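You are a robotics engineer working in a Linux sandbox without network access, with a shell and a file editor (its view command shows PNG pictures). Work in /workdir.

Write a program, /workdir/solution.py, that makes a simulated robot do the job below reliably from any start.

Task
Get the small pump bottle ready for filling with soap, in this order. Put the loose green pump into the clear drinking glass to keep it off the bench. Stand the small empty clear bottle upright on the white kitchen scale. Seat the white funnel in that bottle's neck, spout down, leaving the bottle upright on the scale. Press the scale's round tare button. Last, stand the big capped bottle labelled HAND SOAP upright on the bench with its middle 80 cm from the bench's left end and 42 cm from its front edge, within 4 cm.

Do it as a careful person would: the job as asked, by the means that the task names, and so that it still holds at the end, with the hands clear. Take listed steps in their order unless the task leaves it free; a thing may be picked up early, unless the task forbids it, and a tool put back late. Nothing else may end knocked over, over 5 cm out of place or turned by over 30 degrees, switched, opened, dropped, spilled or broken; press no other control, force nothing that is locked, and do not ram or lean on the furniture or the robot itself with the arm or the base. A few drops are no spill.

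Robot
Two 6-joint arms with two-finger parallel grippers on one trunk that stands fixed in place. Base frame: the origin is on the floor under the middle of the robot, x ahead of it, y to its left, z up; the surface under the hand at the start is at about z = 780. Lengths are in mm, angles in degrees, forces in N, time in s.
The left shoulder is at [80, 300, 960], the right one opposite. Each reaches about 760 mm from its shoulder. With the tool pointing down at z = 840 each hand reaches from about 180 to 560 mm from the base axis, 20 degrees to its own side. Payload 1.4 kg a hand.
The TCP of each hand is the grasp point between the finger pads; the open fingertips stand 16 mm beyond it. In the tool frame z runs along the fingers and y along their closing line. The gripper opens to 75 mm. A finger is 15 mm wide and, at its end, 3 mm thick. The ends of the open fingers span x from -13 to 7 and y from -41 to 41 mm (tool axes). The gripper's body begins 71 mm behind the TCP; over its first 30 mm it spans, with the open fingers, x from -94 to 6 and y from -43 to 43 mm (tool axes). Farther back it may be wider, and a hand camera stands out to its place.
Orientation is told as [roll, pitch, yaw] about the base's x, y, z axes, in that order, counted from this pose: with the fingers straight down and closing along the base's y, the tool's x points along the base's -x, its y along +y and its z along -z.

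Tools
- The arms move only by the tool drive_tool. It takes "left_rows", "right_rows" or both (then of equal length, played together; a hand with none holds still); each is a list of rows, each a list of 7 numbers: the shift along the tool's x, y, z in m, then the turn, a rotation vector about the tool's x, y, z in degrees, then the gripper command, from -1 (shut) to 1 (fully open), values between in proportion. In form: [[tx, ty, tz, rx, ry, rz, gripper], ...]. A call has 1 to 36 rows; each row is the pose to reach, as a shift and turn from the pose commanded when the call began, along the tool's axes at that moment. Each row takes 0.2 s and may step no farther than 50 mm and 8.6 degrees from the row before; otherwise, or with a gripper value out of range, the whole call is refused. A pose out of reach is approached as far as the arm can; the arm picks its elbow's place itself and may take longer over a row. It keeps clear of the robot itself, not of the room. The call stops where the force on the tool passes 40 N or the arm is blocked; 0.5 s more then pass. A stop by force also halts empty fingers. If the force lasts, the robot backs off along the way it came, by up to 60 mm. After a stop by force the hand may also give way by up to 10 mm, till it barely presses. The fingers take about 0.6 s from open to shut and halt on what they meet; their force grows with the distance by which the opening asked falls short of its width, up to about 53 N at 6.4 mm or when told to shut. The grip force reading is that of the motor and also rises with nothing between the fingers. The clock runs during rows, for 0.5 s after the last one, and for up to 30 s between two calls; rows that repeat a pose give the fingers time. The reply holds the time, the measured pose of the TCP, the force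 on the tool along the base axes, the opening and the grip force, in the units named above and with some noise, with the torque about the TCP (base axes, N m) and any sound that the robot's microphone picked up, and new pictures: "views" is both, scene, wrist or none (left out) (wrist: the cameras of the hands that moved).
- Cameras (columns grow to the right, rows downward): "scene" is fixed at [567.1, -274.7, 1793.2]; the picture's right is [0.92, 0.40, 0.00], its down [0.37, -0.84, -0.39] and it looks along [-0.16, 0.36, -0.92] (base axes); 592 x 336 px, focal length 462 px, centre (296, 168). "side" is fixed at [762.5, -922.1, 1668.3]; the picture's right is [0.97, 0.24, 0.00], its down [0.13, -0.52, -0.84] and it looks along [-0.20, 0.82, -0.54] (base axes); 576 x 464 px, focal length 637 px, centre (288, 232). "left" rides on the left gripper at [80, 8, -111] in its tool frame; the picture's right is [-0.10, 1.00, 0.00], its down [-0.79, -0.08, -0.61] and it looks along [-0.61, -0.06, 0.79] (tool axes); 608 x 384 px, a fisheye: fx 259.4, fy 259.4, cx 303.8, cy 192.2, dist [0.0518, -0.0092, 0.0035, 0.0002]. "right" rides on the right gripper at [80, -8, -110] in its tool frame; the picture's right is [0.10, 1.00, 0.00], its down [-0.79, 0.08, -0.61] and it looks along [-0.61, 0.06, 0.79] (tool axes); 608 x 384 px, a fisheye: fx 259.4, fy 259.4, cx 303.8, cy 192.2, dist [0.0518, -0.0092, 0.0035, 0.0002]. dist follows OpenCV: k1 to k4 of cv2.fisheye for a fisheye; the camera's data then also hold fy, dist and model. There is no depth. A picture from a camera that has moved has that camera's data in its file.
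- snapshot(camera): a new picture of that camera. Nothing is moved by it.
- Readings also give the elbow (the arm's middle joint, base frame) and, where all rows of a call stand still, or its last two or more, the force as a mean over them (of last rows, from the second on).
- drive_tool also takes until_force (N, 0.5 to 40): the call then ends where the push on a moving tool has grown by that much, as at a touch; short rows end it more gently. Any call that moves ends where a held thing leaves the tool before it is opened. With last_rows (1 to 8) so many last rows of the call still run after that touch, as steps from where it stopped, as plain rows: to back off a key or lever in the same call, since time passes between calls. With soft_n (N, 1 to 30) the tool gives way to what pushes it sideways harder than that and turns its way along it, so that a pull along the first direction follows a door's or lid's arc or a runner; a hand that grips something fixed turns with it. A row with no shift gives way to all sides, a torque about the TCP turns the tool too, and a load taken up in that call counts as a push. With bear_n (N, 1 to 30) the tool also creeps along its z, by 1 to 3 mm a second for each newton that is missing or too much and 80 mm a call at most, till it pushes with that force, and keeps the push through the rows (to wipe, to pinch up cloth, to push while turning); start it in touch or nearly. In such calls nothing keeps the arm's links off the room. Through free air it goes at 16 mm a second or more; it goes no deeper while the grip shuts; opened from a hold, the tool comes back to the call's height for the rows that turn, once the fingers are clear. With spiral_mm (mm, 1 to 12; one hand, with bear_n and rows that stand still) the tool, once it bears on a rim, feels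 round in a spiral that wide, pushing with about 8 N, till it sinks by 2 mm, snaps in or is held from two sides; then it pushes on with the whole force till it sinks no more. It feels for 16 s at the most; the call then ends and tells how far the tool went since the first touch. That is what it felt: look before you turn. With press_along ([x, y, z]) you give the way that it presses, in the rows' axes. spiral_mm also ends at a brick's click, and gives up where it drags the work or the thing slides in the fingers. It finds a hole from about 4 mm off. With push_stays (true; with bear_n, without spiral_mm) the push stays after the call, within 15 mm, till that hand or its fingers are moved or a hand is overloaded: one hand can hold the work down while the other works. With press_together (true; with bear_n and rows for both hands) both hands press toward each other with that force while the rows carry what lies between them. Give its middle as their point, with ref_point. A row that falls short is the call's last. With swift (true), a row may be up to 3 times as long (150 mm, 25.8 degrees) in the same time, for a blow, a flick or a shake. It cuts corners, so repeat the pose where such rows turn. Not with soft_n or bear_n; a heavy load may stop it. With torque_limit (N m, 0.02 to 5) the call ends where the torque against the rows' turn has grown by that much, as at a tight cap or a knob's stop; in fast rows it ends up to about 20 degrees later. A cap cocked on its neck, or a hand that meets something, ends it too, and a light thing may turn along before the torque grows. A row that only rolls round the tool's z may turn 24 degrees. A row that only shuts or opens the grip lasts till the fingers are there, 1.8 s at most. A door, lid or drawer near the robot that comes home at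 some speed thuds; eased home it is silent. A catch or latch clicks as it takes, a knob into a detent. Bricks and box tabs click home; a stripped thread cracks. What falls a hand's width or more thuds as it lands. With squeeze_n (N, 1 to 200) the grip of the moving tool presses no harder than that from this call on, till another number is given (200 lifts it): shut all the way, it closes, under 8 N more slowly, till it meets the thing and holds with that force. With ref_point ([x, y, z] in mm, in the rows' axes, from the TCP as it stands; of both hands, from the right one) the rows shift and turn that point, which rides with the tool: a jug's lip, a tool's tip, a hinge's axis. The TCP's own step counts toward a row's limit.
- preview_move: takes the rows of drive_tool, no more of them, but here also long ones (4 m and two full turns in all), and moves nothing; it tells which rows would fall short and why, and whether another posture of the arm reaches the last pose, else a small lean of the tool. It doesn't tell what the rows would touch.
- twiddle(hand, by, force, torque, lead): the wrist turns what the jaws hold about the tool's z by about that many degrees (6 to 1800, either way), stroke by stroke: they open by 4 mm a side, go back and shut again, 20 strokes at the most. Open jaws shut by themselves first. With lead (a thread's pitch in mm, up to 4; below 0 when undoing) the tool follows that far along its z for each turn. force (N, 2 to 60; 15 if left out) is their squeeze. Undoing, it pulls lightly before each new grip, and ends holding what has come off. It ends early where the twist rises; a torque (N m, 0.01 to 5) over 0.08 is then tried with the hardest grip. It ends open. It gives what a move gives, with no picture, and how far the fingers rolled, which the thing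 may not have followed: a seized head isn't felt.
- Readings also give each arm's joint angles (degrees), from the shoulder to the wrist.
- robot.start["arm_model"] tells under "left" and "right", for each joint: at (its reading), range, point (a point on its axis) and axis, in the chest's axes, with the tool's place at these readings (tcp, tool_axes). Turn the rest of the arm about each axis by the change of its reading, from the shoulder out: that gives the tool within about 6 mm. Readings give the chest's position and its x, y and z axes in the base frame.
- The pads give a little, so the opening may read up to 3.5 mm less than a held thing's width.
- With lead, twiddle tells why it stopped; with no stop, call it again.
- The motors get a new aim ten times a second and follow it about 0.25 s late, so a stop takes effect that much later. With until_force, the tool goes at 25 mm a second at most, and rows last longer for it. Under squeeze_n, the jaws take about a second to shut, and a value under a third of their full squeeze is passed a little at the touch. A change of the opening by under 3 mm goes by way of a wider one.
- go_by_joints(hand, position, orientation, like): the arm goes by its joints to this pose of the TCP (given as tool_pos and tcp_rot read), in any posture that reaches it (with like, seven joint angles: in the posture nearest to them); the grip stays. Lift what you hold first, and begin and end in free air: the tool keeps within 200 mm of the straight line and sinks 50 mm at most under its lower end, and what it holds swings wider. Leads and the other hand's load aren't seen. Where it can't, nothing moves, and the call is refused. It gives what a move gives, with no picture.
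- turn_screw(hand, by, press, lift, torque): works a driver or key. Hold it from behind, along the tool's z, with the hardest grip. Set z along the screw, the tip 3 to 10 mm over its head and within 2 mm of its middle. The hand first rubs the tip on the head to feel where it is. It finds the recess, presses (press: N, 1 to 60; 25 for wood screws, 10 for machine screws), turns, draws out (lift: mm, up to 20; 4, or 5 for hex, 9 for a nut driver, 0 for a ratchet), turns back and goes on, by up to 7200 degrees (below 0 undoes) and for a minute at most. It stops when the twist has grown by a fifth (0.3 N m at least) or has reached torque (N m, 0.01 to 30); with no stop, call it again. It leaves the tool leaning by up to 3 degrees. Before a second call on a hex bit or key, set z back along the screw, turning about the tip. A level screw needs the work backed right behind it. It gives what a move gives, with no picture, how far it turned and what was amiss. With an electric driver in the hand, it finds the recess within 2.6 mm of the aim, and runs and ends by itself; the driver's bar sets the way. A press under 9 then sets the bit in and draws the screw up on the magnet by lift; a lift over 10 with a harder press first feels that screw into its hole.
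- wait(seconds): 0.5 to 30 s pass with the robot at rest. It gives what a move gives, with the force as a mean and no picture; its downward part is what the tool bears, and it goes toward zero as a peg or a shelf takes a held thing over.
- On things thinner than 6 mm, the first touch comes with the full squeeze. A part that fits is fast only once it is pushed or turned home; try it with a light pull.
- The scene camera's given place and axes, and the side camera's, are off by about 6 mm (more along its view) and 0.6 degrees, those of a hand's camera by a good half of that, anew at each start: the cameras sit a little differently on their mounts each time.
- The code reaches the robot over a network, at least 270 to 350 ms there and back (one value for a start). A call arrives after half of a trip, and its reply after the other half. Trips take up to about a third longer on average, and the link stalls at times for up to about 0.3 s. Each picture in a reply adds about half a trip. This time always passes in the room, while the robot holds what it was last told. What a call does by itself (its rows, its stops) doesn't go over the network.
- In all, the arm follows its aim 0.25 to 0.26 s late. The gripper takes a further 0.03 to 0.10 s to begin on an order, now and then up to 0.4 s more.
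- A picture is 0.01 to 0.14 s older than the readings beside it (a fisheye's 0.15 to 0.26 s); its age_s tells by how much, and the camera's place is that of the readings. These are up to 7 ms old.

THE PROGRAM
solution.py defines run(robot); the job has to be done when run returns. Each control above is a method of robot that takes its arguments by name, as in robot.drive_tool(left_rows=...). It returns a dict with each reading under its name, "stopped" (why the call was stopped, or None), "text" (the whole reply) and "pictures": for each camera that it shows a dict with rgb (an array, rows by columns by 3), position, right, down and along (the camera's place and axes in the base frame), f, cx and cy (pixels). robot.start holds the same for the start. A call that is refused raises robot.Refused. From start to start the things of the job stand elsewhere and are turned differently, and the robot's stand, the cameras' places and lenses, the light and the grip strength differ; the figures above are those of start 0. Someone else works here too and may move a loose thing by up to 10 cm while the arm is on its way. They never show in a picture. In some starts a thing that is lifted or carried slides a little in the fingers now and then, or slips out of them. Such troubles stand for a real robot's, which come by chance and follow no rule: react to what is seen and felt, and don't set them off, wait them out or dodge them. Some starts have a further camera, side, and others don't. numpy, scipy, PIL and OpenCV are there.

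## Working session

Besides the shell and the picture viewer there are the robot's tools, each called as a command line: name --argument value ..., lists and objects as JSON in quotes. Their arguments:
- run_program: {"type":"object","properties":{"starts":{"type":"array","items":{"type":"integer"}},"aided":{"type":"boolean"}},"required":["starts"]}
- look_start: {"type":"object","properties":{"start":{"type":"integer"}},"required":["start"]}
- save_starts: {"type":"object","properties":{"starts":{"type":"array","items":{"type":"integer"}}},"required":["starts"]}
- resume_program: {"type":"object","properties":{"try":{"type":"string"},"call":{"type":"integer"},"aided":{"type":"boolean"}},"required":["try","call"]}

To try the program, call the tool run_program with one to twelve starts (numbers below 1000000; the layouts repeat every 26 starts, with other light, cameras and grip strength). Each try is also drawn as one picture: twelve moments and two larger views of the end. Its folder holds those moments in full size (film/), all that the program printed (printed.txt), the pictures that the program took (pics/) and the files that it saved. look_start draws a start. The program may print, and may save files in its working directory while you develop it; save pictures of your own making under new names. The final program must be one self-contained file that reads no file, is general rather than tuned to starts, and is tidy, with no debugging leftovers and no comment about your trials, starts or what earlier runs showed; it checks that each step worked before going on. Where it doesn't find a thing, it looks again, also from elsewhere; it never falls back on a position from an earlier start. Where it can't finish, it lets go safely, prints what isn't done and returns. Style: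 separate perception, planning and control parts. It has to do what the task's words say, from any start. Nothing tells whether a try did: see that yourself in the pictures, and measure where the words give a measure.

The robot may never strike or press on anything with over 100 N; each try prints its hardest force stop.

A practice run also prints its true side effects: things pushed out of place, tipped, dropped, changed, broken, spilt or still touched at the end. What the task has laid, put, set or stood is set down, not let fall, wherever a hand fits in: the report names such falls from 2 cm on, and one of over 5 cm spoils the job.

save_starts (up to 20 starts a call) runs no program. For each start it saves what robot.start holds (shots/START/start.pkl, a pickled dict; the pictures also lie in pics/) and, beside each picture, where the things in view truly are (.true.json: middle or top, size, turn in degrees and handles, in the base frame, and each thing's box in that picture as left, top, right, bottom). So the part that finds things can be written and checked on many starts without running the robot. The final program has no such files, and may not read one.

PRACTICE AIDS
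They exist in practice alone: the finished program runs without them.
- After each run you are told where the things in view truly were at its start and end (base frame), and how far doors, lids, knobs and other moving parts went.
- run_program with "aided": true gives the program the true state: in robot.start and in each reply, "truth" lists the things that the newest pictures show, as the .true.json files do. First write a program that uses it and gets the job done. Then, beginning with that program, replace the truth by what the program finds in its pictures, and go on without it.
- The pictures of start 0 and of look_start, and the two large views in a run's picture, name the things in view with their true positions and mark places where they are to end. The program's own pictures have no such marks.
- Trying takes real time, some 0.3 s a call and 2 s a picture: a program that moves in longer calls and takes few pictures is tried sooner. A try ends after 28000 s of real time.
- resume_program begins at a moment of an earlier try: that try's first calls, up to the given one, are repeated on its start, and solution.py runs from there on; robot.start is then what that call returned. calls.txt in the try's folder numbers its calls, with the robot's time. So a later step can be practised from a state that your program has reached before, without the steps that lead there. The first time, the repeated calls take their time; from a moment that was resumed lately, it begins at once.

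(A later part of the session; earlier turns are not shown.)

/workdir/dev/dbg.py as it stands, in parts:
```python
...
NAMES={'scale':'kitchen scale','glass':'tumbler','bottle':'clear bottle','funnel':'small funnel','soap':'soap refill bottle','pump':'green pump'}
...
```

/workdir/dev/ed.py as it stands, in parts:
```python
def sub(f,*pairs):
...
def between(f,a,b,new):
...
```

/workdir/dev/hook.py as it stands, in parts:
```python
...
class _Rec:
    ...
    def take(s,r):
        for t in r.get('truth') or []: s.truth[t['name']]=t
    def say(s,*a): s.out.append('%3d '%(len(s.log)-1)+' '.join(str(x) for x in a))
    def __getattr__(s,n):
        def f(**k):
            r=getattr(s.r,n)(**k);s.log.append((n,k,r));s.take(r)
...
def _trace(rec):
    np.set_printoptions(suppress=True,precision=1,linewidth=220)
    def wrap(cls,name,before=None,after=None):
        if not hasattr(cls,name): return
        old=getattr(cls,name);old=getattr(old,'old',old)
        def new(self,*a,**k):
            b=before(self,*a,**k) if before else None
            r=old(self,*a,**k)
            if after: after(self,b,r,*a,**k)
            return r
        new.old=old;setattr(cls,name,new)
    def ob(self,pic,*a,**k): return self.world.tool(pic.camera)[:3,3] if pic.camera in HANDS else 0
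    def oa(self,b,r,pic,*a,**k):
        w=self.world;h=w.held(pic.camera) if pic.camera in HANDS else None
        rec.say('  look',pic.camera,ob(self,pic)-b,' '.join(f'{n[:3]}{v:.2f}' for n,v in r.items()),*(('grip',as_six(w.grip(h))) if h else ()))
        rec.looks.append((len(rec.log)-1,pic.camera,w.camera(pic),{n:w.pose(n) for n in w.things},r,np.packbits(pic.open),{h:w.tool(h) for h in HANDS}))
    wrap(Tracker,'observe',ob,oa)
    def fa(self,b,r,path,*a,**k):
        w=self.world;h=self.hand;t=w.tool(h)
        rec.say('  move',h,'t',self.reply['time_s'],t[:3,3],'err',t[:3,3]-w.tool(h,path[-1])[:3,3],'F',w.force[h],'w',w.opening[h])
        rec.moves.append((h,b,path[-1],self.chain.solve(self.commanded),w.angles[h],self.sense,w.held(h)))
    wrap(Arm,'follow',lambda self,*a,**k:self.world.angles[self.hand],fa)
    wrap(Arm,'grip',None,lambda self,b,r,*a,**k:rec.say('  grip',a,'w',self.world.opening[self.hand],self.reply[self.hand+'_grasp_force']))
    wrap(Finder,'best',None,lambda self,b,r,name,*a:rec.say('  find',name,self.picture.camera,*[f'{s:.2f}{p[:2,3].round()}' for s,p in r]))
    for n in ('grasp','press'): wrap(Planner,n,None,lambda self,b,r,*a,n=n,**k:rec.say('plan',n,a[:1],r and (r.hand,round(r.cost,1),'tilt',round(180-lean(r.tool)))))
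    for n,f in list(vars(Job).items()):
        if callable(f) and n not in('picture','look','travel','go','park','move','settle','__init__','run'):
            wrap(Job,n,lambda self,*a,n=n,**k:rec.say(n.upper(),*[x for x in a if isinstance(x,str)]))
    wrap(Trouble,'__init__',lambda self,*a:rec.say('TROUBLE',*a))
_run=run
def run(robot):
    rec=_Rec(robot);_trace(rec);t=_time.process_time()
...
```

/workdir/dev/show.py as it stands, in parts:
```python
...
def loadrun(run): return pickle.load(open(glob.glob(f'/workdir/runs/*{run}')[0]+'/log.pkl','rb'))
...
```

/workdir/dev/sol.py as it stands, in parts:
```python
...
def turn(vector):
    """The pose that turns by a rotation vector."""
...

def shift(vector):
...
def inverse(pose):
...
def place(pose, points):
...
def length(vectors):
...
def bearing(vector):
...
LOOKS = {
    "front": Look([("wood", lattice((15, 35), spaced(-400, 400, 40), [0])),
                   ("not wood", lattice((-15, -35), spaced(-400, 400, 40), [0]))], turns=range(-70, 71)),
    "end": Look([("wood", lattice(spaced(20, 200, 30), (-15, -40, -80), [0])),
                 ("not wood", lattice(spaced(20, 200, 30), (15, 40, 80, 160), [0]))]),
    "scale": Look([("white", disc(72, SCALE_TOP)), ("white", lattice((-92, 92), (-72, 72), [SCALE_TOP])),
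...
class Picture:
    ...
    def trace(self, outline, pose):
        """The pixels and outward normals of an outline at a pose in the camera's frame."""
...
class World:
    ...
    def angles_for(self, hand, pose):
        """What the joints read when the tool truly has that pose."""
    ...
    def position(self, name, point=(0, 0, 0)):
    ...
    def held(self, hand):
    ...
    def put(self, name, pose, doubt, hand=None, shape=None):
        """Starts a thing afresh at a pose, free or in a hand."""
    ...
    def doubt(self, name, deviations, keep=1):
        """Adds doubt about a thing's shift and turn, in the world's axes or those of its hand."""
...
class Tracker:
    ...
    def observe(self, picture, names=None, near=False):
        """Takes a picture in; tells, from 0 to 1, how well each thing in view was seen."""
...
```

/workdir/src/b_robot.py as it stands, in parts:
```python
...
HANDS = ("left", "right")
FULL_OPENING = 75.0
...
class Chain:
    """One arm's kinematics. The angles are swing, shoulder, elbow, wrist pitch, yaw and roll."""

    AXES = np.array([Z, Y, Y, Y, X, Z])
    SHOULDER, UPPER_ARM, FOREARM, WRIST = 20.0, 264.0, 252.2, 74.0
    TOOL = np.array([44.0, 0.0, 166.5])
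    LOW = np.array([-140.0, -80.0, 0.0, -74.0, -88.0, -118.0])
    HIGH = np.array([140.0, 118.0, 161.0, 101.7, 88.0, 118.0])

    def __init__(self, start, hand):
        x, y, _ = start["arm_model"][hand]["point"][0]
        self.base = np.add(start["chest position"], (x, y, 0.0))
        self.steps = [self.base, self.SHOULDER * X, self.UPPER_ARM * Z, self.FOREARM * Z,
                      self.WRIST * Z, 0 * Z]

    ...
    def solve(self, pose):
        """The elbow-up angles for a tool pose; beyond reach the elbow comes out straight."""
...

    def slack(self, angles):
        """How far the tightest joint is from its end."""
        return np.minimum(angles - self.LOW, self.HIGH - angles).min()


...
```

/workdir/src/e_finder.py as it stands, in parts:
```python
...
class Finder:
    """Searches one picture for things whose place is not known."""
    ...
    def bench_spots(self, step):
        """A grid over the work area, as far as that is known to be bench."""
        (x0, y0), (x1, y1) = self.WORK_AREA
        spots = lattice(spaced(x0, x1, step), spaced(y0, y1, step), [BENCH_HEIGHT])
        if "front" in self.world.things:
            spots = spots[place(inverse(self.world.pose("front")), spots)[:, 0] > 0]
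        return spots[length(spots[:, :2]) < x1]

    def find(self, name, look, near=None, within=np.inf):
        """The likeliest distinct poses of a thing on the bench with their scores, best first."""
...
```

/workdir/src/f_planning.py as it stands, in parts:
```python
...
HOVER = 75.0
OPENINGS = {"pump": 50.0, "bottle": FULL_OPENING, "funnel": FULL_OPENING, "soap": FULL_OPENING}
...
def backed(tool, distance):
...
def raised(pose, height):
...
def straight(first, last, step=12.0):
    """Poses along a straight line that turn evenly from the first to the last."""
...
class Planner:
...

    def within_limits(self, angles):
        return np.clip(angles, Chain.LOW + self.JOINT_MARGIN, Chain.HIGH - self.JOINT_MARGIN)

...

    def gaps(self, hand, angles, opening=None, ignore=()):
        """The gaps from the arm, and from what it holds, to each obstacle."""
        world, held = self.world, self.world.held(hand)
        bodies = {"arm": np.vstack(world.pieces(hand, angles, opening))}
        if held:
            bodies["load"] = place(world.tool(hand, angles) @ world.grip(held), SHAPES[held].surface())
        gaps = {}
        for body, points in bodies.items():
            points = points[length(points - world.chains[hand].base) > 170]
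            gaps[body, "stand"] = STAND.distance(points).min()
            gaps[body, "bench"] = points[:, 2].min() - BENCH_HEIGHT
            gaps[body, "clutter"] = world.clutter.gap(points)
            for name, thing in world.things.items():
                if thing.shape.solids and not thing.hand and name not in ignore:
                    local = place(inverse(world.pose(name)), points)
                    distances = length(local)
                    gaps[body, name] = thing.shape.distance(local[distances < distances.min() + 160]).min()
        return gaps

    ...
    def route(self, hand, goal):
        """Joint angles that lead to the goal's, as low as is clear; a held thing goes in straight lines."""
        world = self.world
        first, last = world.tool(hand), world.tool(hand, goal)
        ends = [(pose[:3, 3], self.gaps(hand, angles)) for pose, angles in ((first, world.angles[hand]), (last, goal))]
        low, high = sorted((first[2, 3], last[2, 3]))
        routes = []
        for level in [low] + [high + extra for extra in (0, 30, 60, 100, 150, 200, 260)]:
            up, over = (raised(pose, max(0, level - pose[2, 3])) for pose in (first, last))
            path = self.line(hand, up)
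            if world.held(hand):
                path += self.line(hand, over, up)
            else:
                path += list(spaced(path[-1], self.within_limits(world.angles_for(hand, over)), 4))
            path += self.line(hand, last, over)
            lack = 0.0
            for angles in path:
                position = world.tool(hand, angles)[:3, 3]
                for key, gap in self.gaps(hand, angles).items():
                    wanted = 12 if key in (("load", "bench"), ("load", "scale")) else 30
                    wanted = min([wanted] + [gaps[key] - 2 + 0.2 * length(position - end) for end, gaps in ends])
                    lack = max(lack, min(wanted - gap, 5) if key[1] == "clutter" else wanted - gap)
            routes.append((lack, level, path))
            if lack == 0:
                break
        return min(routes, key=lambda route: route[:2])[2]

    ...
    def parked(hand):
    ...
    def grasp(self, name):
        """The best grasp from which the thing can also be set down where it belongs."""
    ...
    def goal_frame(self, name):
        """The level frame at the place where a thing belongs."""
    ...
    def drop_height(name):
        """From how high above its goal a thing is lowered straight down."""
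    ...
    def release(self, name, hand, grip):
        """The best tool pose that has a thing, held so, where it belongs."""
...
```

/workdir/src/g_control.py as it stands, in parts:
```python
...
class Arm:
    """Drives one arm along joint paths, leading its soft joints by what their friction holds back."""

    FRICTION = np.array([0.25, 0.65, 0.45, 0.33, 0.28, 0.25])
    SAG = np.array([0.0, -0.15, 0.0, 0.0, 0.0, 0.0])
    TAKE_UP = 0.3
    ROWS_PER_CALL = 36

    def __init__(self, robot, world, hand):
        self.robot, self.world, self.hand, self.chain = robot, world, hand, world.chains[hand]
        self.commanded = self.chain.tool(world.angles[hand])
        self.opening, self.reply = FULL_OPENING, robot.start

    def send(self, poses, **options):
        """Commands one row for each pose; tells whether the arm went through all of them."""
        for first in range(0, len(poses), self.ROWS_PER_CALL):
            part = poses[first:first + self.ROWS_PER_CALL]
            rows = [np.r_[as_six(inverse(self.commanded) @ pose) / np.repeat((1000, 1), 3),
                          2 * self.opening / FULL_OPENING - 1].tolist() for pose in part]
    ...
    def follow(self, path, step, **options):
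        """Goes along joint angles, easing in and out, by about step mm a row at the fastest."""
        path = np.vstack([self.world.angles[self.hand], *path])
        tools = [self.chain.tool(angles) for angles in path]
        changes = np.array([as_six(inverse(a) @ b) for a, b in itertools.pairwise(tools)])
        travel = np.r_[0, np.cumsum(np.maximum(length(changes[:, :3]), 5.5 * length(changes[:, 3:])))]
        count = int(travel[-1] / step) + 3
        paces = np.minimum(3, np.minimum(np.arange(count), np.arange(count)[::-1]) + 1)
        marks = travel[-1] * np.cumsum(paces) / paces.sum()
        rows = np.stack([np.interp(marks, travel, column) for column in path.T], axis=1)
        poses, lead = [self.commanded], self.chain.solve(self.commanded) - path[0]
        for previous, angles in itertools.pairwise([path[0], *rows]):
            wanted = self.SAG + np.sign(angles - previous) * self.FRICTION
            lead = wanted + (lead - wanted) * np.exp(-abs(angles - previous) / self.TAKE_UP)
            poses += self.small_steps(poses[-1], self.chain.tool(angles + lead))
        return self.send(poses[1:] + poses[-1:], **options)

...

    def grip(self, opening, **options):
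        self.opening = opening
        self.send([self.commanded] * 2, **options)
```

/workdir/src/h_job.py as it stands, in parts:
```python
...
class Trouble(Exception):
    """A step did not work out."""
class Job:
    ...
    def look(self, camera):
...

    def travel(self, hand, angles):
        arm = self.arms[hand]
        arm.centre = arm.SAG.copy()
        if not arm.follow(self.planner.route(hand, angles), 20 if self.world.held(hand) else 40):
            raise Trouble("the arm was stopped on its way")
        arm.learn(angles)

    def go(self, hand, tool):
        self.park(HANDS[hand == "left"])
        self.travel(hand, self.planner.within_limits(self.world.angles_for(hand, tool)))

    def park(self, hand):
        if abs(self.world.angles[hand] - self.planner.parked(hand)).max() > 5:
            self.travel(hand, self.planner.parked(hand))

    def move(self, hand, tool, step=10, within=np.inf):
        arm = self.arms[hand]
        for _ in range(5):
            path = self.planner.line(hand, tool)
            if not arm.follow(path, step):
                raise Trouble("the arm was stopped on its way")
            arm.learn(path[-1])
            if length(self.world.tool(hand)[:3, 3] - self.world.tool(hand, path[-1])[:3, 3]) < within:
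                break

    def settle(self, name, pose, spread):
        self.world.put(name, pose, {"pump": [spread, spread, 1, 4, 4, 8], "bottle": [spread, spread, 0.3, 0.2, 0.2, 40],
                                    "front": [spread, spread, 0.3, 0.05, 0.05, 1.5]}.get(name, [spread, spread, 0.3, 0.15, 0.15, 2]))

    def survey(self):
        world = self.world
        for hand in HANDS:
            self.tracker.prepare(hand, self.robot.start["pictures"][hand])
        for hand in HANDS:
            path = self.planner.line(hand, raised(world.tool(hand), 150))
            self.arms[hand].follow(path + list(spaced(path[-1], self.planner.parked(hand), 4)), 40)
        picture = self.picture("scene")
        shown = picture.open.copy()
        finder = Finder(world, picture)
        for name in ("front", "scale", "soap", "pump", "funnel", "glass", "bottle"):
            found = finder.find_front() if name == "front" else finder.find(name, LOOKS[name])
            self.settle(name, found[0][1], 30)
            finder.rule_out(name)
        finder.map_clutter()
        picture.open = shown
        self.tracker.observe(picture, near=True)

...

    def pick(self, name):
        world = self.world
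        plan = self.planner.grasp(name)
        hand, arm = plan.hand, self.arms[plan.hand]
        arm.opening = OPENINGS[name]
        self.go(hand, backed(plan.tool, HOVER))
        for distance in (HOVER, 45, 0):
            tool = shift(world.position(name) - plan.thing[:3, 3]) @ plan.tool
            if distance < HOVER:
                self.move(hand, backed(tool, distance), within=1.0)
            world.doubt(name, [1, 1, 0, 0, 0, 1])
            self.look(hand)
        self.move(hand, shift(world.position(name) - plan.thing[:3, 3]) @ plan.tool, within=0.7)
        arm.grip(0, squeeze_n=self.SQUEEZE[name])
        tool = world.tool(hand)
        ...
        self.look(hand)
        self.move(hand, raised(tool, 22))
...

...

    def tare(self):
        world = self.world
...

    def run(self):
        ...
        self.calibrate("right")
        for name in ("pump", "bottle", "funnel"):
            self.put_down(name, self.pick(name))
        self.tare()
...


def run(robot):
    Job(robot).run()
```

```bash
cd /workdir/dev; export OMP_NUM_THREADS=1; cat > e1.py <<'E'
from ed import *
sub('b_robot.py','LOW = np.array([-140.0, -80.0, 0.0,','LOW = np.array([-140.0, -80.0, 14.0,',
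'''    def slack(self, angles):''','''    def levers(self, angles, point=(0, 0, 0)):
        """How far a point of the tool goes for each degree of each joint: one column a joint."""
        links = self.links(angles)
        return np.radians([np.cross(link[:3, :3] @ axis, place(links[-1], point) - link[:3, 3])
                           for link, axis in zip(links, self.AXES)]).T

    def slack(self, angles):''')
sub('g_control.py','[0.25, 0.65, 0.45, 0.33, 0.28, 0.25]','[0.2, 0.57, 0.46, 0.43, 0.25, 0.24]',
'''[0.0, -0.15, 0.0, 0.0, 0.0, 0.0])''','''[0.0, -0.1, 0.03, -0.16, 0.0, 0.0])
    GIVE_PER_NM = np.array([0.0, 0.72, 0.72, 2.5, 5.0, 5.0])''',
'''        self.opening, self.reply = FULL_OPENING, robot.start
''','''        self.opening, self.reply = FULL_OPENING, robot.start
        self.load = 0.0

    def lift_lead(self, angles):
        """The lead of the joints that bears one newton at the tool."""
        return self.GIVE_PER_NM * np.degrees(self.chain.levers(angles)[2]) / 1000
''',
'''        poses, lead = [self.commanded], self.chain.solve(self.commanded) - path[0]
''','''        poses = [self.commanded]
        lead = self.chain.solve(self.commanded) - path[0] - self.load * self.lift_lead(path[0])
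''',
'self.chain.tool(angles + lead))','self.chain.tool(angles + lead + self.load * self.lift_lead(angles)))',
'''    def grip(self''','''    def bear(self, load):
        """Takes up a weight, or hands it over to what the thing stands on, without moving."""
        if load != self.load:
            angles = self.chain.solve(self.commanded)
            change = (load - self.load) * self.lift_lead(self.world.angles[self.hand])
            self.load = load
            self.send([self.chain.tool(angles + share * change) for share in np.linspace(0, 1, 7)[1:]])

    def grip(self''')
between('f_planning.py','    def within_limits','    def gaps','''    def posture(self, hand, tool):
        """The joint angles for a tool pose; where a joint would end, the place is kept before the turn."""
        chain, wanted = self.world.chains[hand], self.world.angles_for(hand, tool)
        low, high = Chain.LOW + self.JOINT_MARGIN, Chain.HIGH - self.JOINT_MARGIN
        angles = np.clip(wanted, low, high)
        for _ in range(4 * (angles != wanted).any()):
            levers = chain.levers(angles) * ((low < angles) & (angles < high))
            miss = tool[:3, 3] - self.world.tool(hand, angles)[:3, 3]
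            angles = np.clip(angles + levers.T @ np.linalg.solve(levers @ levers.T + 2 * np.eye(3), miss), low, high)
        return angles

    def line(self, hand, last, first=None):
        first = self.world.tool(hand) if first is None else first
        return [self.posture(hand, pose) for pose in straight(first, last)]

''')
sub('f_planning.py','self.within_limits(world.angles_for(hand, over))','self.posture(hand, over)')
between('h_job.py','    def travel','    def settle','''    def travel(self, hand, angles):
        if not self.arms[hand].follow(self.planner.route(hand, angles), 20 if self.world.held(hand) else 40):
            raise Trouble("the arm was stopped on its way")

    def go(self, hand, tool):
        self.park(HANDS[hand == "left"])
        self.travel(hand, self.planner.posture(hand, tool))

    def park(self, hand):
        if abs(self.world.angles[hand] - self.planner.parked(hand)).max() > 5:
            self.travel(hand, self.planner.parked(hand))

    def move(self, hand, tool, step=10, within=np.inf):
        for _ in range(5):
            if not self.arms[hand].follow(self.planner.line(hand, tool), step):
                raise Trouble("the arm was stopped on its way")
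            miss = tool[:3, 3] - self.world.tool(hand)[:3, 3]
            if not within < length(miss * (1, 1, 0.5)) < 12:
                break
            tool = shift(miss) @ self.world.tool(hand)

    def expect(self, hand, *names):
        support = self.look(hand)
        for name in names:
            if support.get(name, 1) < 0.3:
                raise Trouble(f"the {name} is not seen")

''')
between('h_job.py','    def pick','    def tare','''    def rescan(self):
        world = self.world
        for hand in HANDS:
            self.park(hand)
        picture = self.picture("scene")
        if "side" in self.robot.start["pictures"]:
            self.picture("side")
        support = self.tracker.observe(picture, near=True)
        for name in ("scale", "soap", "pump", "funnel", "glass", "bottle"):
            if support.get(name, 1) < 0.3:
                found = Finder(world, picture).find(name, LOOKS[name], world.position(name), 140)
                if found and found[0][0] > 0.25:
                    self.settle(name, found[0][1], 30)
                    self.tracker.observe(picture, [name], near=True)

    def pick(self, name):
        world = self.world
        plan = self.planner.grasp(name)
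        if not plan:
            raise Trouble("no plan")
        hand, arm = plan.hand, self.arms[plan.hand]
        arm.opening = OPENINGS[name]
        self.go(hand, backed(plan.tool, HOVER))
        for distance in (HOVER, 35, 0):
            tool = shift(world.position(name) - plan.thing[:3, 3]) @ plan.tool
            if distance < HOVER:
                self.move(hand, backed(tool, distance), within=1.5)
            world.doubt(name, [1, 1, 0, 0, 0, 1])
            self.expect(hand, name)
        arm.grip(0, squeeze_n=self.SQUEEZE[name])
        tool = world.tool(hand)
        aside = place(inverse(tool), world.position(name, place(inverse(plan.thing), plan.tool[:3, 3])))[1]
        world.put(name, shift(-aside * tool[:3, 1]) @ world.pose(name), [2, 1, 2, 1.5, 2, 1.5], hand)
        self.expect(hand, name)
        arm.bear(4.0 * (name == "soap"))
        self.move(hand, raised(tool, 25))
        world.doubt(name, [2, 0.5, 2, 1, 2, 1])
        self.expect(hand, name)
        return hand

    def put_down(self, name, hand):
        world, arm = self.world, self.arms[hand]
        plan = self.planner.release(name, hand, world.grip(name))
        if not plan:
            raise Trouble("no plan")
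        goal = self.planner.goal_frame(name)
        drop = self.planner.drop_height(name)
        base = {"pump": "glass", "bottle": "scale", "funnel": "bottle", "soap": "soap"}[name]

        def tool(height):
            return raised(self.planner.goal_frame(name) @ inverse(goal) @ plan.thing @ inverse(world.grip(name)), height)

        self.go(hand, tool(drop))
        for height in {"pump": (drop - 30, 10), "funnel": (drop - 8, 20, 8)}.get(name, (8,)):
            world.doubt(name, [3, 0.2, 3, 0.3, 3, 0.3])
            self.expect(hand, name, base)
            self.move(hand, tool(height), within=1.3 if name == "funnel" else 3)
        self.look(hand)
        arm.follow(self.planner.line(hand, tool(1 if name in ("pump", "funnel") else -3)), 3)
        self.look(hand)
        pose = world.pose(name)
        arm.bear(0)
        arm.grip(OPENINGS[name], squeeze_n=200)
        if name in ("pump", "funnel"):
            world.put(name, pose, [5, 5, 5, 5, 5, 5])
        else:
            self.settle(name, shift((*pose[:2, 3], self.planner.goal_frame(name)[2, 3])) @ turn(bearing(pose[:3, 0]) * Z), 3)
        self.look(hand)
        self.move(hand, backed(world.tool(hand), HOVER))
        self.look(hand)

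''')
between('h_job.py','        for name in ("pump", "bottle", "funnel"):\n            self.put_down','def run(robot)','''        for name in ("pump", "bottle", "funnel", "tare", "soap"):
            for attempt in range(2):
                try:
                    self.tare() if name == "tare" else self.put_down(name, self.pick(name))
                    break
                except Trouble:
                    for hand, arm in self.arms.items():
                        if abs(self.world.angles[hand] - self.planner.parked(hand)).max() > 5:
                            self.look(hand)
                            self.picture("scene")
                            if held := self.world.held(hand):
                                self.world.put(held, self.world.pose(held), [1] * 6)
                            arm.bear(0)
                            arm.grip(FULL_OPENING, squeeze_n=200)
                            arm.follow(self.planner.line(hand, backed(self.world.tool(hand), 90)), 10)
                            self.look(hand)
                finally:
                    self.rescan()


''')
sub('h_job.py','            self.settle(name, found[0][1], 30)\n            finder.rule_out','            self.settle(name, cheat(self, name, found), 30)\n            finder.rule_out')
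sub('e_finder.py','spots)[:, 0] > 0]','spots)[:, 0] > 20]')
sub('/workdir/dev/hook.py','self.sense,w.held(h)','self.load,w.held(h)',"_run=run\n","""def cheat(job,name,found):
    if name!='bottle': return found[0][1]
    c=job.robot.truth['clear bottle']['centre']
    if found and length(found[0][1][:2,3]-c[:2])<25: return found[0][1]
    job.robot.say('TROUBLE cheat');return shift((*c[:2],780))
_run=run
""",
"        for t in r.get('truth') or []: s.truth[t['name']]=t\n",
"""        for t in r.get('truth') or []:
            o=s.truth.get(t['name']);s.truth[t['name']]=t
            if o and t['name'] in ('kitchen scale','tumbler','clear bottle','small funnel','soap refill bottle','green pump') and length(np.subtract(t['centre'],o['centre']))>2.5: s.say('      true',t['name'],o['centre'],'->',t['centre'])
""","'move','settle',","'move','settle','expect',")
E
python e1.py; python build.py hook.py; python - <<'E'
from show import *
log=loadrun('008_start5')[0]
for t in log[-1][2]['truth']:
    if t['name'] in NAMES.values(): print(t)
print(log[0][2]['pictures'].keys())
E
```

```text
{'name': 'green pump', 'centre': [285.0, -121.0, 844.0], 'size': [29.0, 28.0, 129.0], 'yaw': 125.0, 'tilt': 38, 'foot_top_z': [782.0, 906.0]}
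{'name': 'tumbler', 'centre': [278.0, -124.0, 826.0], 'size': [80.0, 78.0, 92.0], 'yaw': -25.0, 'tilt': 0, 'foot_top_z': [780.0, 872.0]}
{'name': 'clear bottle', 'centre': [523.0, 148.0, 817.0], 'size': [49.0, 38.0, 128.0], 'yaw': 81.0, 'tilt': 90, 'foot_top_z': [797.0, 837.0]}
{'name': 'small funnel', 'centre': [850.0, 82.0, 799.0], 'size': [65.0, 63.0, 72.0], 'yaw': 79.0, 'tilt': 67, 'foot_top_z': [746.0, 851.0]}
{'name': 'soap refill bottle', 'centre': [573.0, -147.0, 868.0], 'size': [68.0, 68.0, 176.0], 'yaw': -22.0, 'tilt': 0, 'foot_top_z': [780.0, 956.0]}
dict_keys(['scene', 'right', 'left', 'side'])
```

run_program --starts '[1,2,6,7,9,11]' --aided true

```text
start 1: the program ran to its end; ended at 350 s after 173 calls; force stops 0; side effects: funnel tipped; picture: runs/012_start1/film.png
truly, at the start (base frame, mm): green pump middle [520.0, -185.0, 794.0], turned 0.0 degrees; tumbler middle [398.0, -40.0, 826.0], turned 173.0 degrees; clear bottle middle [659.0, -69.0, 844.0], turned 59.0 degrees; kitchen scale pan top [598.0, 80.0, 798.0], turned -90.0 degrees; small funnel middle [756.0, -225.0, 816.0], turned -72.0 degrees; kitchen scale tare button middle [494.0, 25.0, 799.0], slid to -0.0 (shut 0.0, open 2.0); soap refill bottle middle [791.0, -68.0, 868.0], turned 119.0 degrees; bench top [830.0, -200.0, 780.0], turned -90.0 degrees; green pump head middle [515.0, -270.0, 792.0], slid to -0.0 (shut 0.0, open 11.0); kitchen scale middle [580.0, 80.0, 789.0], turned -90.0 degrees; mug middle [670.0, -540.0, 827.0], turned -115.0 degrees; face cloth middle [751.0, 399.0, 783.0], its own corners [[588.0, 549.0, 783.0], [601.0, 247.0, 783.0], [905.0, 255.0, 783.0], [891.0, 557.0, 783.0]], 100% lying open
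truly, at the end (base frame, mm): green pump middle [404.0, -37.0, 844.0], turned 9.0 degrees; tumbler middle [398.0, -40.0, 826.0], turned 173.0 degrees; clear bottle middle [599.0, 76.0, 862.0], turned 11.0 degrees; kitchen scale pan top [598.0, 80.0, 798.0], turned -90.0 degrees; small funnel middle [774.0, -249.0, 799.0], turned -123.0 degrees; kitchen scale tare button middle [494.0, 25.0, 799.0], slid to -0.0 (shut 0.0, open 2.0); soap refill bottle middle [742.0, -196.0, 868.0], turned 109.0 degrees; bench top [830.0, -200.0, 780.0], turned -90.0 degrees
truly, parts that move: kitchen scale tare button slides from 0 (shut) to 2 (open) mm: -0 at the start, -0 to 1.4 on the way, -0 at the end; green pump head slides from 0 (shut) to 11 (open) mm: -0 at the start, -0 to -0 on the way, -0 at the end
174 calls; cpu 25; [' 49 TROUBLE the arm was stopped on its way', ' 94 TROUBLE the funnel is not seen', '104 TROUBLE the funnel is not seen']

start 2: the program ran to its end; ended at 240 s after 120 calls; force stops 0; side effects: none; picture: runs/012_start2/film.png
truly, at the start (base frame, mm): green pump middle [420.0, 15.0, 794.0], turned 0.0 degrees; tumbler middle [303.0, 159.0, 826.0], turned -103.0 degrees; clear bottle middle [532.0, 119.0, 844.0], turned -146.0 degrees; kitchen scale pan top [498.0, 280.0, 798.0], turned -90.0 degrees; small funnel middle [618.0, -121.0, 816.0], turned -138.0 degrees; kitchen scale tare button middle [394.0, 225.0, 799.0], slid to -0.0 (shut 0.0, open 2.0); soap refill bottle middle [681.0, 105.0, 868.0], turned -118.0 degrees; bench top [730.0, 0.0, 780.0], turned -90.0 degrees; kitchen scale middle [480.0, 280.0, 789.0], turned -90.0 degrees; mug middle [570.0, -340.0, 827.0], turned -115.0 degrees; mug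 middle [550.0, -490.0, 827.0], turned -75.0 degrees; green pump head middle [415.0, -70.0, 792.0], slid to -0.0 (shut 0.0, open 11.0); refill bottle cap middle [681.0, 105.0, 950.0], turned -118.0 degrees; teaspoon middle [760.0, -330.0, 787.0], turned -6.0 degrees; face cloth middle [651.0, 599.0, 783.0], its own corners [[488.0, 749.0, 783.0], [501.0, 447.0, 783.0], [805.0, 455.0, 783.0], [791.0, 757.0, 783.0]], 100% lying open; night light middle [562.0, -666.0, 800.0], turned 110.0 degrees
truly, at the end (base frame, mm): green pump middle [420.0, 15.0, 794.0], turned 0.0 degrees; tumbler middle [303.0, 159.0, 826.0], turned -103.0 degrees; clear bottle middle [497.0, 280.0, 862.0], turned -131.0 degrees; kitchen scale pan top [498.0, 280.0, 798.0], turned -90.0 degrees; small funnel middle [618.0, -121.0, 816.0], turned -138.0 degrees; kitchen scale tare button middle [394.0, 225.0, 799.0], slid to -0.0 (shut 0.0, open 2.0); soap refill bottle middle [643.0, -2.0, 868.0], turned -129.0 degrees; bench top [730.0, 0.0, 780.0], turned -90.0 degrees
truly, parts that move: kitchen scale tare button slides from 0 (shut) to 2 (open) mm: -0 at the start, -0 to 2 on the way, -0 at the end; green pump head slides from 0 (shut) to 11 (open) mm: -0 at the start, -0 to -0 on the way, -0 at the end; kettle switch turns from 0 (shut) to 14 (open) degrees: 0 at the start, 0 to 0 on the way, 0 at the end
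121 calls; cpu 17; [' 10 TROUBLE no plan', ' 18 TROUBLE no plan', ' 48 TROUBLE the funnel is not seen', ' 61 TROUBLE the funnel is not seen']

start 6: the program ran to its end; ended at 266 s after 135 calls; force stops 0; side effects: funnel tipped; picture: runs/012_start6/film.png
truly, at the start (base frame, mm): green pump middle [470.0, -185.0, 794.0], turned 0.0 degrees; tumbler middle [374.0, -152.0, 826.0], turned 149.0 degrees; clear bottle middle [592.0, -66.0, 844.0], turned 113.0 degrees; kitchen scale pan top [548.0, 80.0, 798.0], turned -90.0 degrees; small funnel middle [653.0, -219.0, 816.0], turned -130.0 degrees; kitchen scale tare button middle [444.0, 25.0, 799.0], slid to -0.0 (shut 0.0, open 2.0); soap refill bottle middle [733.0, -63.0, 868.0], turned -78.0 degrees; bench top [780.0, -200.0, 780.0], turned -90.0 degrees; green pump head middle [465.0, -270.0, 792.0], slid to -0.0 (shut 0.0, open 11.0); kitchen scale middle [530.0, 80.0, 789.0], turned -90.0 degrees; mug middle [620.0, -540.0, 827.0], turned -115.0 degrees; face cloth middle [701.0, 399.0, 783.0], its own corners [[538.0, 549.0, 783.0], [551.0, 247.0, 783.0], [855.0, 255.0, 783.0], [841.0, 557.0, 783.0]], 100% lying open; refill bottle cap middle [733.0, -63.0, 950.0], turned -78.0 degrees; mug middle [600.0, -690.0, 827.0], turned -75.0 degrees
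truly, at the end (base frame, mm): green pump middle [381.0, -151.0, 843.0], turned 100.0 degrees; tumbler middle [374.0, -152.0, 826.0], turned 149.0 degrees; clear bottle middle [555.0, 77.0, 862.0], turned 124.0 degrees; kitchen scale pan top [548.0, 80.0, 798.0], turned -90.0 degrees; small funnel middle [595.0, -282.0, 799.0], turned -166.0 degrees; kitchen scale tare button middle [444.0, 25.0, 799.0], slid to -0.0 (shut 0.0, open 2.0); soap refill bottle middle [695.0, -195.0, 868.0], turned -92.0 degrees; bench top [780.0, -200.0, 780.0], turned -90.0 degrees
truly, parts that move: kitchen scale tare button slides from 0 (shut) to 2 (open) mm: -0 at the start, -0 to 2 on the way, -0 at the end; green pump head slides from 0 (shut) to 11 (open) mm: -0 at the start, -0 to -0 on the way, -0 at the end
136 calls; cpu 21; [' 63 TROUBLE the funnel is not seen', ' 73 TROUBLE the funnel is not seen']

start 7: the program ran to its end; ended at 366 s after 185 calls; force stops 0; side effects: none; picture: runs/012_start7/film.png
truly, at the start (base frame, mm): green pump middle [470.0, -135.0, 794.0], turned 0.0 degrees; tumbler middle [378.0, -98.0, 826.0], turned 38.0 degrees; clear bottle middle [589.0, -25.0, 844.0], turned -169.0 degrees; kitchen scale pan top [548.0, 130.0, 798.0], turned -90.0 degrees; small funnel middle [662.0, -267.0, 816.0], turned 143.0 degrees; kitchen scale tare button middle [444.0, 75.0, 799.0], slid to -0.0 (shut 0.0, open 2.0); soap refill bottle middle [762.0, -11.0, 868.0], turned 110.0 degrees; bench top [780.0, -150.0, 780.0], turned -90.0 degrees; green pump head middle [465.0, -220.0, 792.0], slid to -0.0 (shut 0.0, open 11.0); kitchen scale middle [530.0, 130.0, 789.0], turned -90.0 degrees; mug middle [620.0, -490.0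, 827.0], turned -115.0 degrees; face cloth middle [701.0, 449.0, 783.0], its own corners [[538.0, 599.0, 783.0], [551.0, 297.0, 783.0], [855.0, 305.0, 783.0], [841.0, 607.0, 783.0]], 100% lying open; mug middle [600.0, -640.0, 827.0], turned -75.0 degrees
truly, at the end (base frame, mm): green pump middle [384.0, -95.0, 844.0], turned 20.0 degrees; tumbler middle [378.0, -98.0, 826.0], turned 38.0 degrees; clear bottle middle [550.0, 131.0, 862.0], turned -156.0 degrees; kitchen scale pan top [548.0, 130.0, 798.0], turned -90.0 degrees; small funnel middle [550.0, 131.0, 930.0], turned 177.0 degrees; kitchen scale tare button middle [444.0, 75.0, 799.0], slid to -0.0 (shut 0.0, open 2.0); soap refill bottle middle [742.0, -22.0, 868.0], turned 107.0 degrees; bench top [780.0, -150.0, 780.0], turned -90.0 degrees
truly, parts that move: kitchen scale tare button slides from 0 (shut) to 2 (open) mm: -0 at the start, -0 to 2 on the way, -0 at the end; green pump head slides from 0 (shut) to 11 (open) mm: -0 at the start, -0 to -0 on the way, -0 at the end
186 calls; cpu 22; [' 65 TROUBLE the funnel is not seen', '149 TROUBLE the arm was stopped on its way', '176 TROUBLE the arm was stopped on its way']

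start 9: the program ran to its end; ended at 362 s after 178 calls; force stops 0; side effects: none; picture: runs/012_start9/film.png
truly, at the start (base frame, mm): green pump middle [420.0, -185.0, 794.0], turned 0.0 degrees; tumbler middle [318.0, -143.0, 826.0], turned 124.0 degrees; clear bottle middle [547.0, -65.0, 844.0], turned 134.0 degrees; kitchen scale pan top [498.0, 80.0, 798.0], turned -90.0 degrees; small funnel middle [657.0, -269.0, 816.0], turned 78.0 degrees; kitchen scale tare button middle [394.0, 25.0, 799.0], slid to -0.0 (shut 0.0, open 2.0); soap refill bottle middle [697.0, -62.0, 868.0], turned 74.0 degrees; bench top [730.0, -200.0, 780.0], turned -90.0 degrees; green pump head middle [415.0, -270.0, 792.0], slid to -0.0 (shut 0.0, open 11.0); kitchen scale middle [480.0, 80.0, 789.0], turned -90.0 degrees; face cloth middle [651.0, 399.0, 783.0], its own corners [[488.0, 549.0, 783.0], [501.0, 247.0, 783.0], [805.0, 255.0, 783.0], [791.0, 557.0, 783.0]], 100% lying open; mug middle [570.0, -540.0, 827.0], turned -115.0 degrees; refill bottle cap middle [697.0, -62.0, 950.0], turned 74.0 degrees; mug middle [550.0, -690.0, 827.0], turned -75.0 degrees
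truly, at the end (base frame, mm): green pump middle [294.0, -200.0, 844.0], turned -10.0 degrees; tumbler middle [289.0, -195.0, 826.0], turned 124.0 degrees; clear bottle middle [495.0, 81.0, 862.0], turned 146.0 degrees; kitchen scale pan top [498.0, 80.0, 798.0], turned -90.0 degrees; small funnel middle [495.0, 81.0, 930.0], turned 117.0 degrees; kitchen scale tare button middle [394.0, 25.0, 799.0], slid to -0.0 (shut 0.0, open 2.0); soap refill bottle middle [642.0, -195.0, 868.0], turned 64.0 degrees; bench top [730.0, -200.0, 780.0], turned -90.0 degrees; green pump head middle [322.0, -250.0, 907.0], slid to -0.0 (shut 0.0, open 11.0)
truly, parts that move: kitchen scale tare button slides from 0 (shut) to 2 (open) mm: -0 at the start, -0 to 2 on the way, -0 at the end; green pump head slides from 0 (shut) to 11 (open) mm: -0 at the start, -0 to -0 on the way, -0 at the end
179 calls; cpu 26; [' 23 TROUBLE the glass is not seen']

start 11: the program ran to its end; ended at 296 s after 145 calls; force stops 0; side effects: none; picture: runs/012_start11/film.png
truly, at the start (base frame, mm): green pump middle [470.0, -185.0, 794.0], turned 0.0 degrees; tumbler middle [375.0, -105.0, 826.0], turned -120.0 degrees; clear bottle middle [585.0, -88.0, 844.0], turned 82.0 degrees; kitchen scale pan top [548.0, 80.0, 798.0], turned -90.0 degrees; small funnel middle [666.0, -196.0, 816.0], turned -145.0 degrees; kitchen scale tare button middle [444.0, 25.0, 799.0], slid to -0.0 (shut 0.0, open 2.0); soap refill bottle middle [747.0, -89.0, 868.0], turned -30.0 degrees; bench top [780.0, -200.0, 780.0], turned -90.0 degrees; green pump head middle [465.0, -270.0, 792.0], slid to -0.0 (shut 0.0, open 11.0); kitchen scale middle [530.0, 80.0, 789.0], turned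 -90.0 degrees; mug middle [620.0, -540.0, 827.0], turned -115.0 degrees; face cloth middle [701.0, 399.0, 783.0], its own corners [[538.0, 549.0, 783.0], [551.0, 247.0, 783.0], [855.0, 255.0, 783.0], [841.0, 557.0, 783.0]], 100% lying open; refill bottle cap middle [747.0, -89.0, 950.0], turned -30.0 degrees; mug middle [600.0, -690.0, 827.0], turned -75.0 degrees
truly, at the end (base frame, mm): green pump middle [381.0, -103.0, 844.0], turned 49.0 degrees; tumbler middle [375.0, -105.0, 826.0], turned -120.0 degrees; clear bottle middle [549.0, 86.0, 862.0], turned 66.0 degrees; kitchen scale pan top [548.0, 80.0, 798.0], turned -90.0 degrees; small funnel middle [549.0, 86.0, 930.0], turned -115.0 degrees; kitchen scale tare button middle [444.0, 25.0, 799.0], slid to -0.0 (shut 0.0, open 2.0); soap refill bottle middle [696.0, -197.0, 868.0], turned -41.0 degrees; bench top [780.0, -200.0, 780.0], turned -90.0 degrees
truly, parts that move: kitchen scale tare button slides from 0 (shut) to 2 (open) mm: -0 at the start, -0 to 2 on the way, -0 at the end; green pump head slides from 0 (shut) to 11 (open) mm: -0 at the start, -0 to -0 on the way, -0 at the end
146 calls; cpu 24; ['  3 TROUBLE cheat']
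```

```bash
cd /workdir/runs; cat > /workdir/dev/tr <<'E'
#!/bin/bash
# tr run first last
awk -v a=$2 -v b=$3 '$1>=a && $1<=b' /workdir/runs/*$1/trace.txt | sed -e 's/  */ /g' -e 's/\.0\([],]\)/\1/g' -e 's/np.float64//' | cut -c1-${4:-170}
E
chmod +x /workdir/dev/tr; T=/workdir/dev/tr; $T 012_start1 45 50 330; echo; $T 012_start1 84 96; echo; $T 012_start2 42 49; echo; $T 012_start6 56 66; echo; $T 012_start7 60 66; $T 012_start7 142 149 330; echo; $T 012_start9 18 24
```

```text
 45 grip (0,) w 41.7 14.0
 46 look right [-0.5 -0.6 -0.1] sca0.61 soa0.53 fun0.09 bot0.59 end0.80 grip [ 57.3 -0.2 33.4 -13.4 -118.9 8. ]
 47 true clear bottle [659, -69, 844] -> [660, -69, 862]
 47 move right t 115.1 [654.3 -71.4 866.4] err [-0.1 -0. -6. ] F [ 0.7 -0.1 -3. ] w 41.7
 48 look right [-0.3 -1. -1. ] sca0.90 soa0.51 fun0.13 bot0.64 end0.83 grip [ 57.5 0.1 31.8 -13.4 -117.5 8.2]
 48 PUT_DOWN bottle right
 49 true clear bottle [660, -69, 862] -> [621, -63, 845]
 49 TEXT stopped in row 6 (right hand): the held thing left the tool; the commanded pose is now the measured one ['stopped in row 6 (right hand): the held thing left the tool; the commanded pose is now the measured one']
 49 move right t 117.9 [643.7 -49.8 875.6] err [ 48.6 -126.5 -5.8] F [-7. -3.8 0.3] w 30.1
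 49 TROUBLE the arm was stopped on its way
 50 look right [-0.8 -0.3 -2.1] sca0.90 soa0.58 fun0.22 bot0.12 end0.85 grip [ 57.5 0.1 31.8 -13.4 -117.5 8.2]

 84 true clear bottle [595, 73, 875] -> [596, 78, 864]
 84 move left t 183.4 [595.8 76.6 864.9] err [-0.6 -3.3 4.6] F [-0.8 0.5 1.7] w 41.3
 85 look left [-0. 0.3 0.5] sca0.82 soa0.55 fun0.42 bot0.63 grip [ 50.9 1.2 41.9 143.2 -41.1 -71.1]
 86 true clear bottle [596, 78, 864] -> [599, 76, 862]
 86 grip (75,) w 75.0 0.0
 87 look left [-0. 0.4 0.1] sca0.78 soa0.51 fun0.34 bot0.56
 88 move left t 189.3 [541.3 99.9 912.3] err [ 0.3 -0.3 2.4] F [ 5.2 -2.4 -1.6] w 75.0
 89 look left [-0.1 0.5 -1.4] sca0.84 soa0.60 pum0.43 fun0.22 bot0.54
 89 RESCAN
 90 move left t 195.9 [ 97.4 503. 1044.8] err [ 1.9 -2.7 1. ] F [2.7 2.1 2.3] w 75.0
 92 look scene 0 fro0.85 sca0.83 soa0.69 pum0.72 fun0.91 gla0.93 bot0.68 end0.79
 92 PICK funnel
 92 plan grasp ('funnel',) ('right', (2.3), 'tilt', 70)
 93 move right t 203.3 [ 684.5 -235.4 876.5] err [-1.5 -1.7 3.3] F [-4.4 -1.4 0.7] w 74.7
 94 look right [-0.3 -1.8 -0.4] sca0.91 soa0.67 fun0.12
 94 TROUBLE the funnel is not seen
 95 look right [-0.2 -0.3 -0. ] sca0.93 soa0.68 fun0.12

 43 look scene 0 fro0.94 sca0.84 soa0.62 pum0.70 fun0.91 gla0.33 bot0.60 end0.95
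 43 PICK funnel
 43 plan grasp ('funnel',) ('left', (1.3), 'tilt', 60)
 44 move left t 100.0 [572.2 -76.4 889. ] err [-1.7 -2.5 3.4] F [ 0.9 -0.8 2.6] w 74.5
 45 look left [-0.1 0.2 -0.8] soa0.71 fun0.57 gla0.57
 46 move left t 103.3 [602.3 -93. 868.4] err [0.2 0.2 2.7] F [-5.7 3.6 0.2] w 74.5
 47 move left t 105.0 [602.8 -94. 866.8] err [ 0.9 -0.7 1.4] F [-0.4 0.6 0.7] w 74.5
 48 look left [ 0.1 -0.2 0.6] soa0.71 fun0.21 gla0.19
 48 TROUBLE the funnel is not seen
 49 look left [ 0.1 -0. 0.2] soa0.72 fun0.18 gla0.18

 56 look left [-1.8 1.6 -0.1] sca0.75 soa0.47 pum0.67 fun0.45 bot0.64
 57 move left t 125.1 [488.4 109.3 914.7] err [-0.3 -0.1 -1. ] F [ 3.3 -1.7 0.2] w 75.0
 58 look left [-0.4 0. -1.6] sca0.81 soa0.57 pum0.71 fun0.39 gla0.80 bot0.59
 58 RESCAN
 59 move left t 131.8 [ 63.1 523.7 1057.4] err [-1.9 -0.1 1.7] F [0.9 2.1 2.7] w 75.0
 61 look scene 0 fro0.93 sca0.82 soa0.63 pum0.49 fun0.89 gla0.92 bot0.47 end0.87
 61 PICK funnel
 61 plan grasp ('funnel',) ('right', (1.0), 'tilt', 55)
 62 true small funnel [653, -219, 816] -> [599, -284, 799]
 62 move right t 138.4 [ 585.2 -222.1 890.7] err [ 0.3 1.3 -0.7] F [-5.1 -0.2 0.4] w 74.5
 63 true small funnel [599, -284, 799] -> [594, -282, 799]
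 63 look right [ 0. -0.6 0.6] sca0.94 soa0.66 fun0.24 bot0.84
 63 TROUBLE the funnel is not seen
 64 look right [ 0. 0.2 -0.1] sca0.95 soa0.66 fun0.20 bot0.85
 66 grip (75,) w 74.5 0.0

 60 move right t 134.7 [ 589.9 -271.1 888.3] err [ 1.3 -0.1 2.6] F [-4.4 -0.5 1.7] w 74.7
 61 look right [-0.7 -1.5 -1.3] sca0.92 soa0.65 fun0.47
 62 move right t 137.9 [ 623.5 -269.4 869. ] err [0.1 0.3 3. ] F [-4. -0.7 1.2] w 74.7
 63 move right t 139.6 [ 625.1 -269.5 869.2] err [1.8 0.4 3.4] F [1.5 0.2 1.8] w 74.7
 64 move right t 141.3 [ 623.5 -269.9 866.3] err [0.2 0. 0.4] F [1.6 0.4 1.8] w 74.7
 65 look right [-0.4 -0.4 -0.5] soa0.71 fun0.26
 65 TROUBLE the funnel is not seen
 66 look right [-0.2 -0.2 0. ] soa0.73 fun0.28
142 move right t 287.0 [753.9 -13.5 951.5] err [0. 0.5 4.6] F [-10.5 -4.6 0.8] w 75.0
143 move right t 288.6 [754.6 -14.5 950.9] err [ 0.6 -0.2 4.3] F [-1.6 -0.6 1.7] w 75.0
144 move right t 290.3 [754. -14.3 948.4] err [-0. -0. 1.8] F [0.8 0.2 1.4] w 75.0
145 look right [-0.2 0.3 -0.5] soa0.70
146 grip (0,) w 31.8 54.3
147 look right [-0.1 -0. -0.1] soa0.78 grip [167.1 -0.6 -0.2 16. -87.4 -16.7]
149 true soap refill bottle [762, -11, 868] -> [756, -14, 869]
149 TEXT stopped in row 6 (right hand): the arm was blocked; the commanded pose is now the measured one ['stops so far: 1', 'stopped in row 6 (right hand): the arm was blocked; the commanded pose is now the measured one']
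149 move right t 298.0 [751.5 -14.7 949.8] err [ -2.3 -0.9 -22.6] F [ 0. 0.4 -0.5] w 31.8
149 TROUBLE the arm was stopped on its way

 18 look right [-1.4 0.6 0.2] fro0.77 pum0.72 fun0.64 gla0.42 grip [ 0.7 -0.6 4.2 60.9 -86.2 -51.9]
 19 true green pump [419, -184, 792] -> [419, -184, 816]
 19 move right t 51.5 [ 409.1 -226.4 823.2] err [-0.6 -0.1 -1.3] F [-0.3 -0.2 -2.1] w 27.8
 20 look right [-0.3 -0.1 -0.3] fro0.70 pum0.74 fun0.70 gla0.43 grip [ 0.8 -0.6 3.7 61.3 -86.3 -51.5]
 20 PUT_DOWN pump right
 21 true green pump [419, -184, 816] -> [332, -146, 958]
 22 true green pump [332, -146, 958] -> [324, -135, 949]
 22 move right t 64.1 [ 332.8 -113.6 998.5] err [-1.1 1. 0.7] F [3.6 1.1 1.3] w 27.8
 23 look right [ 0.4 -0.3 0.8] fro0.86 sca0.83 soa0.58 pum0.62 fun0.69 gla0.22 bot0.64 end0.96 grip [ 0.8 -0.3 3.9 61.8 -87.3 -51.5]
 23 TROUBLE the glass is not seen
 24 look right [ 0.1 -0.1 -0. ] fro0.85 sca0.84 soa0.59 pum0.62 fun0.67 gla0.19 bot0.66 end0.96 grip [ 0.6 -0.2 4.1 62. -87.6 -51.5]
```

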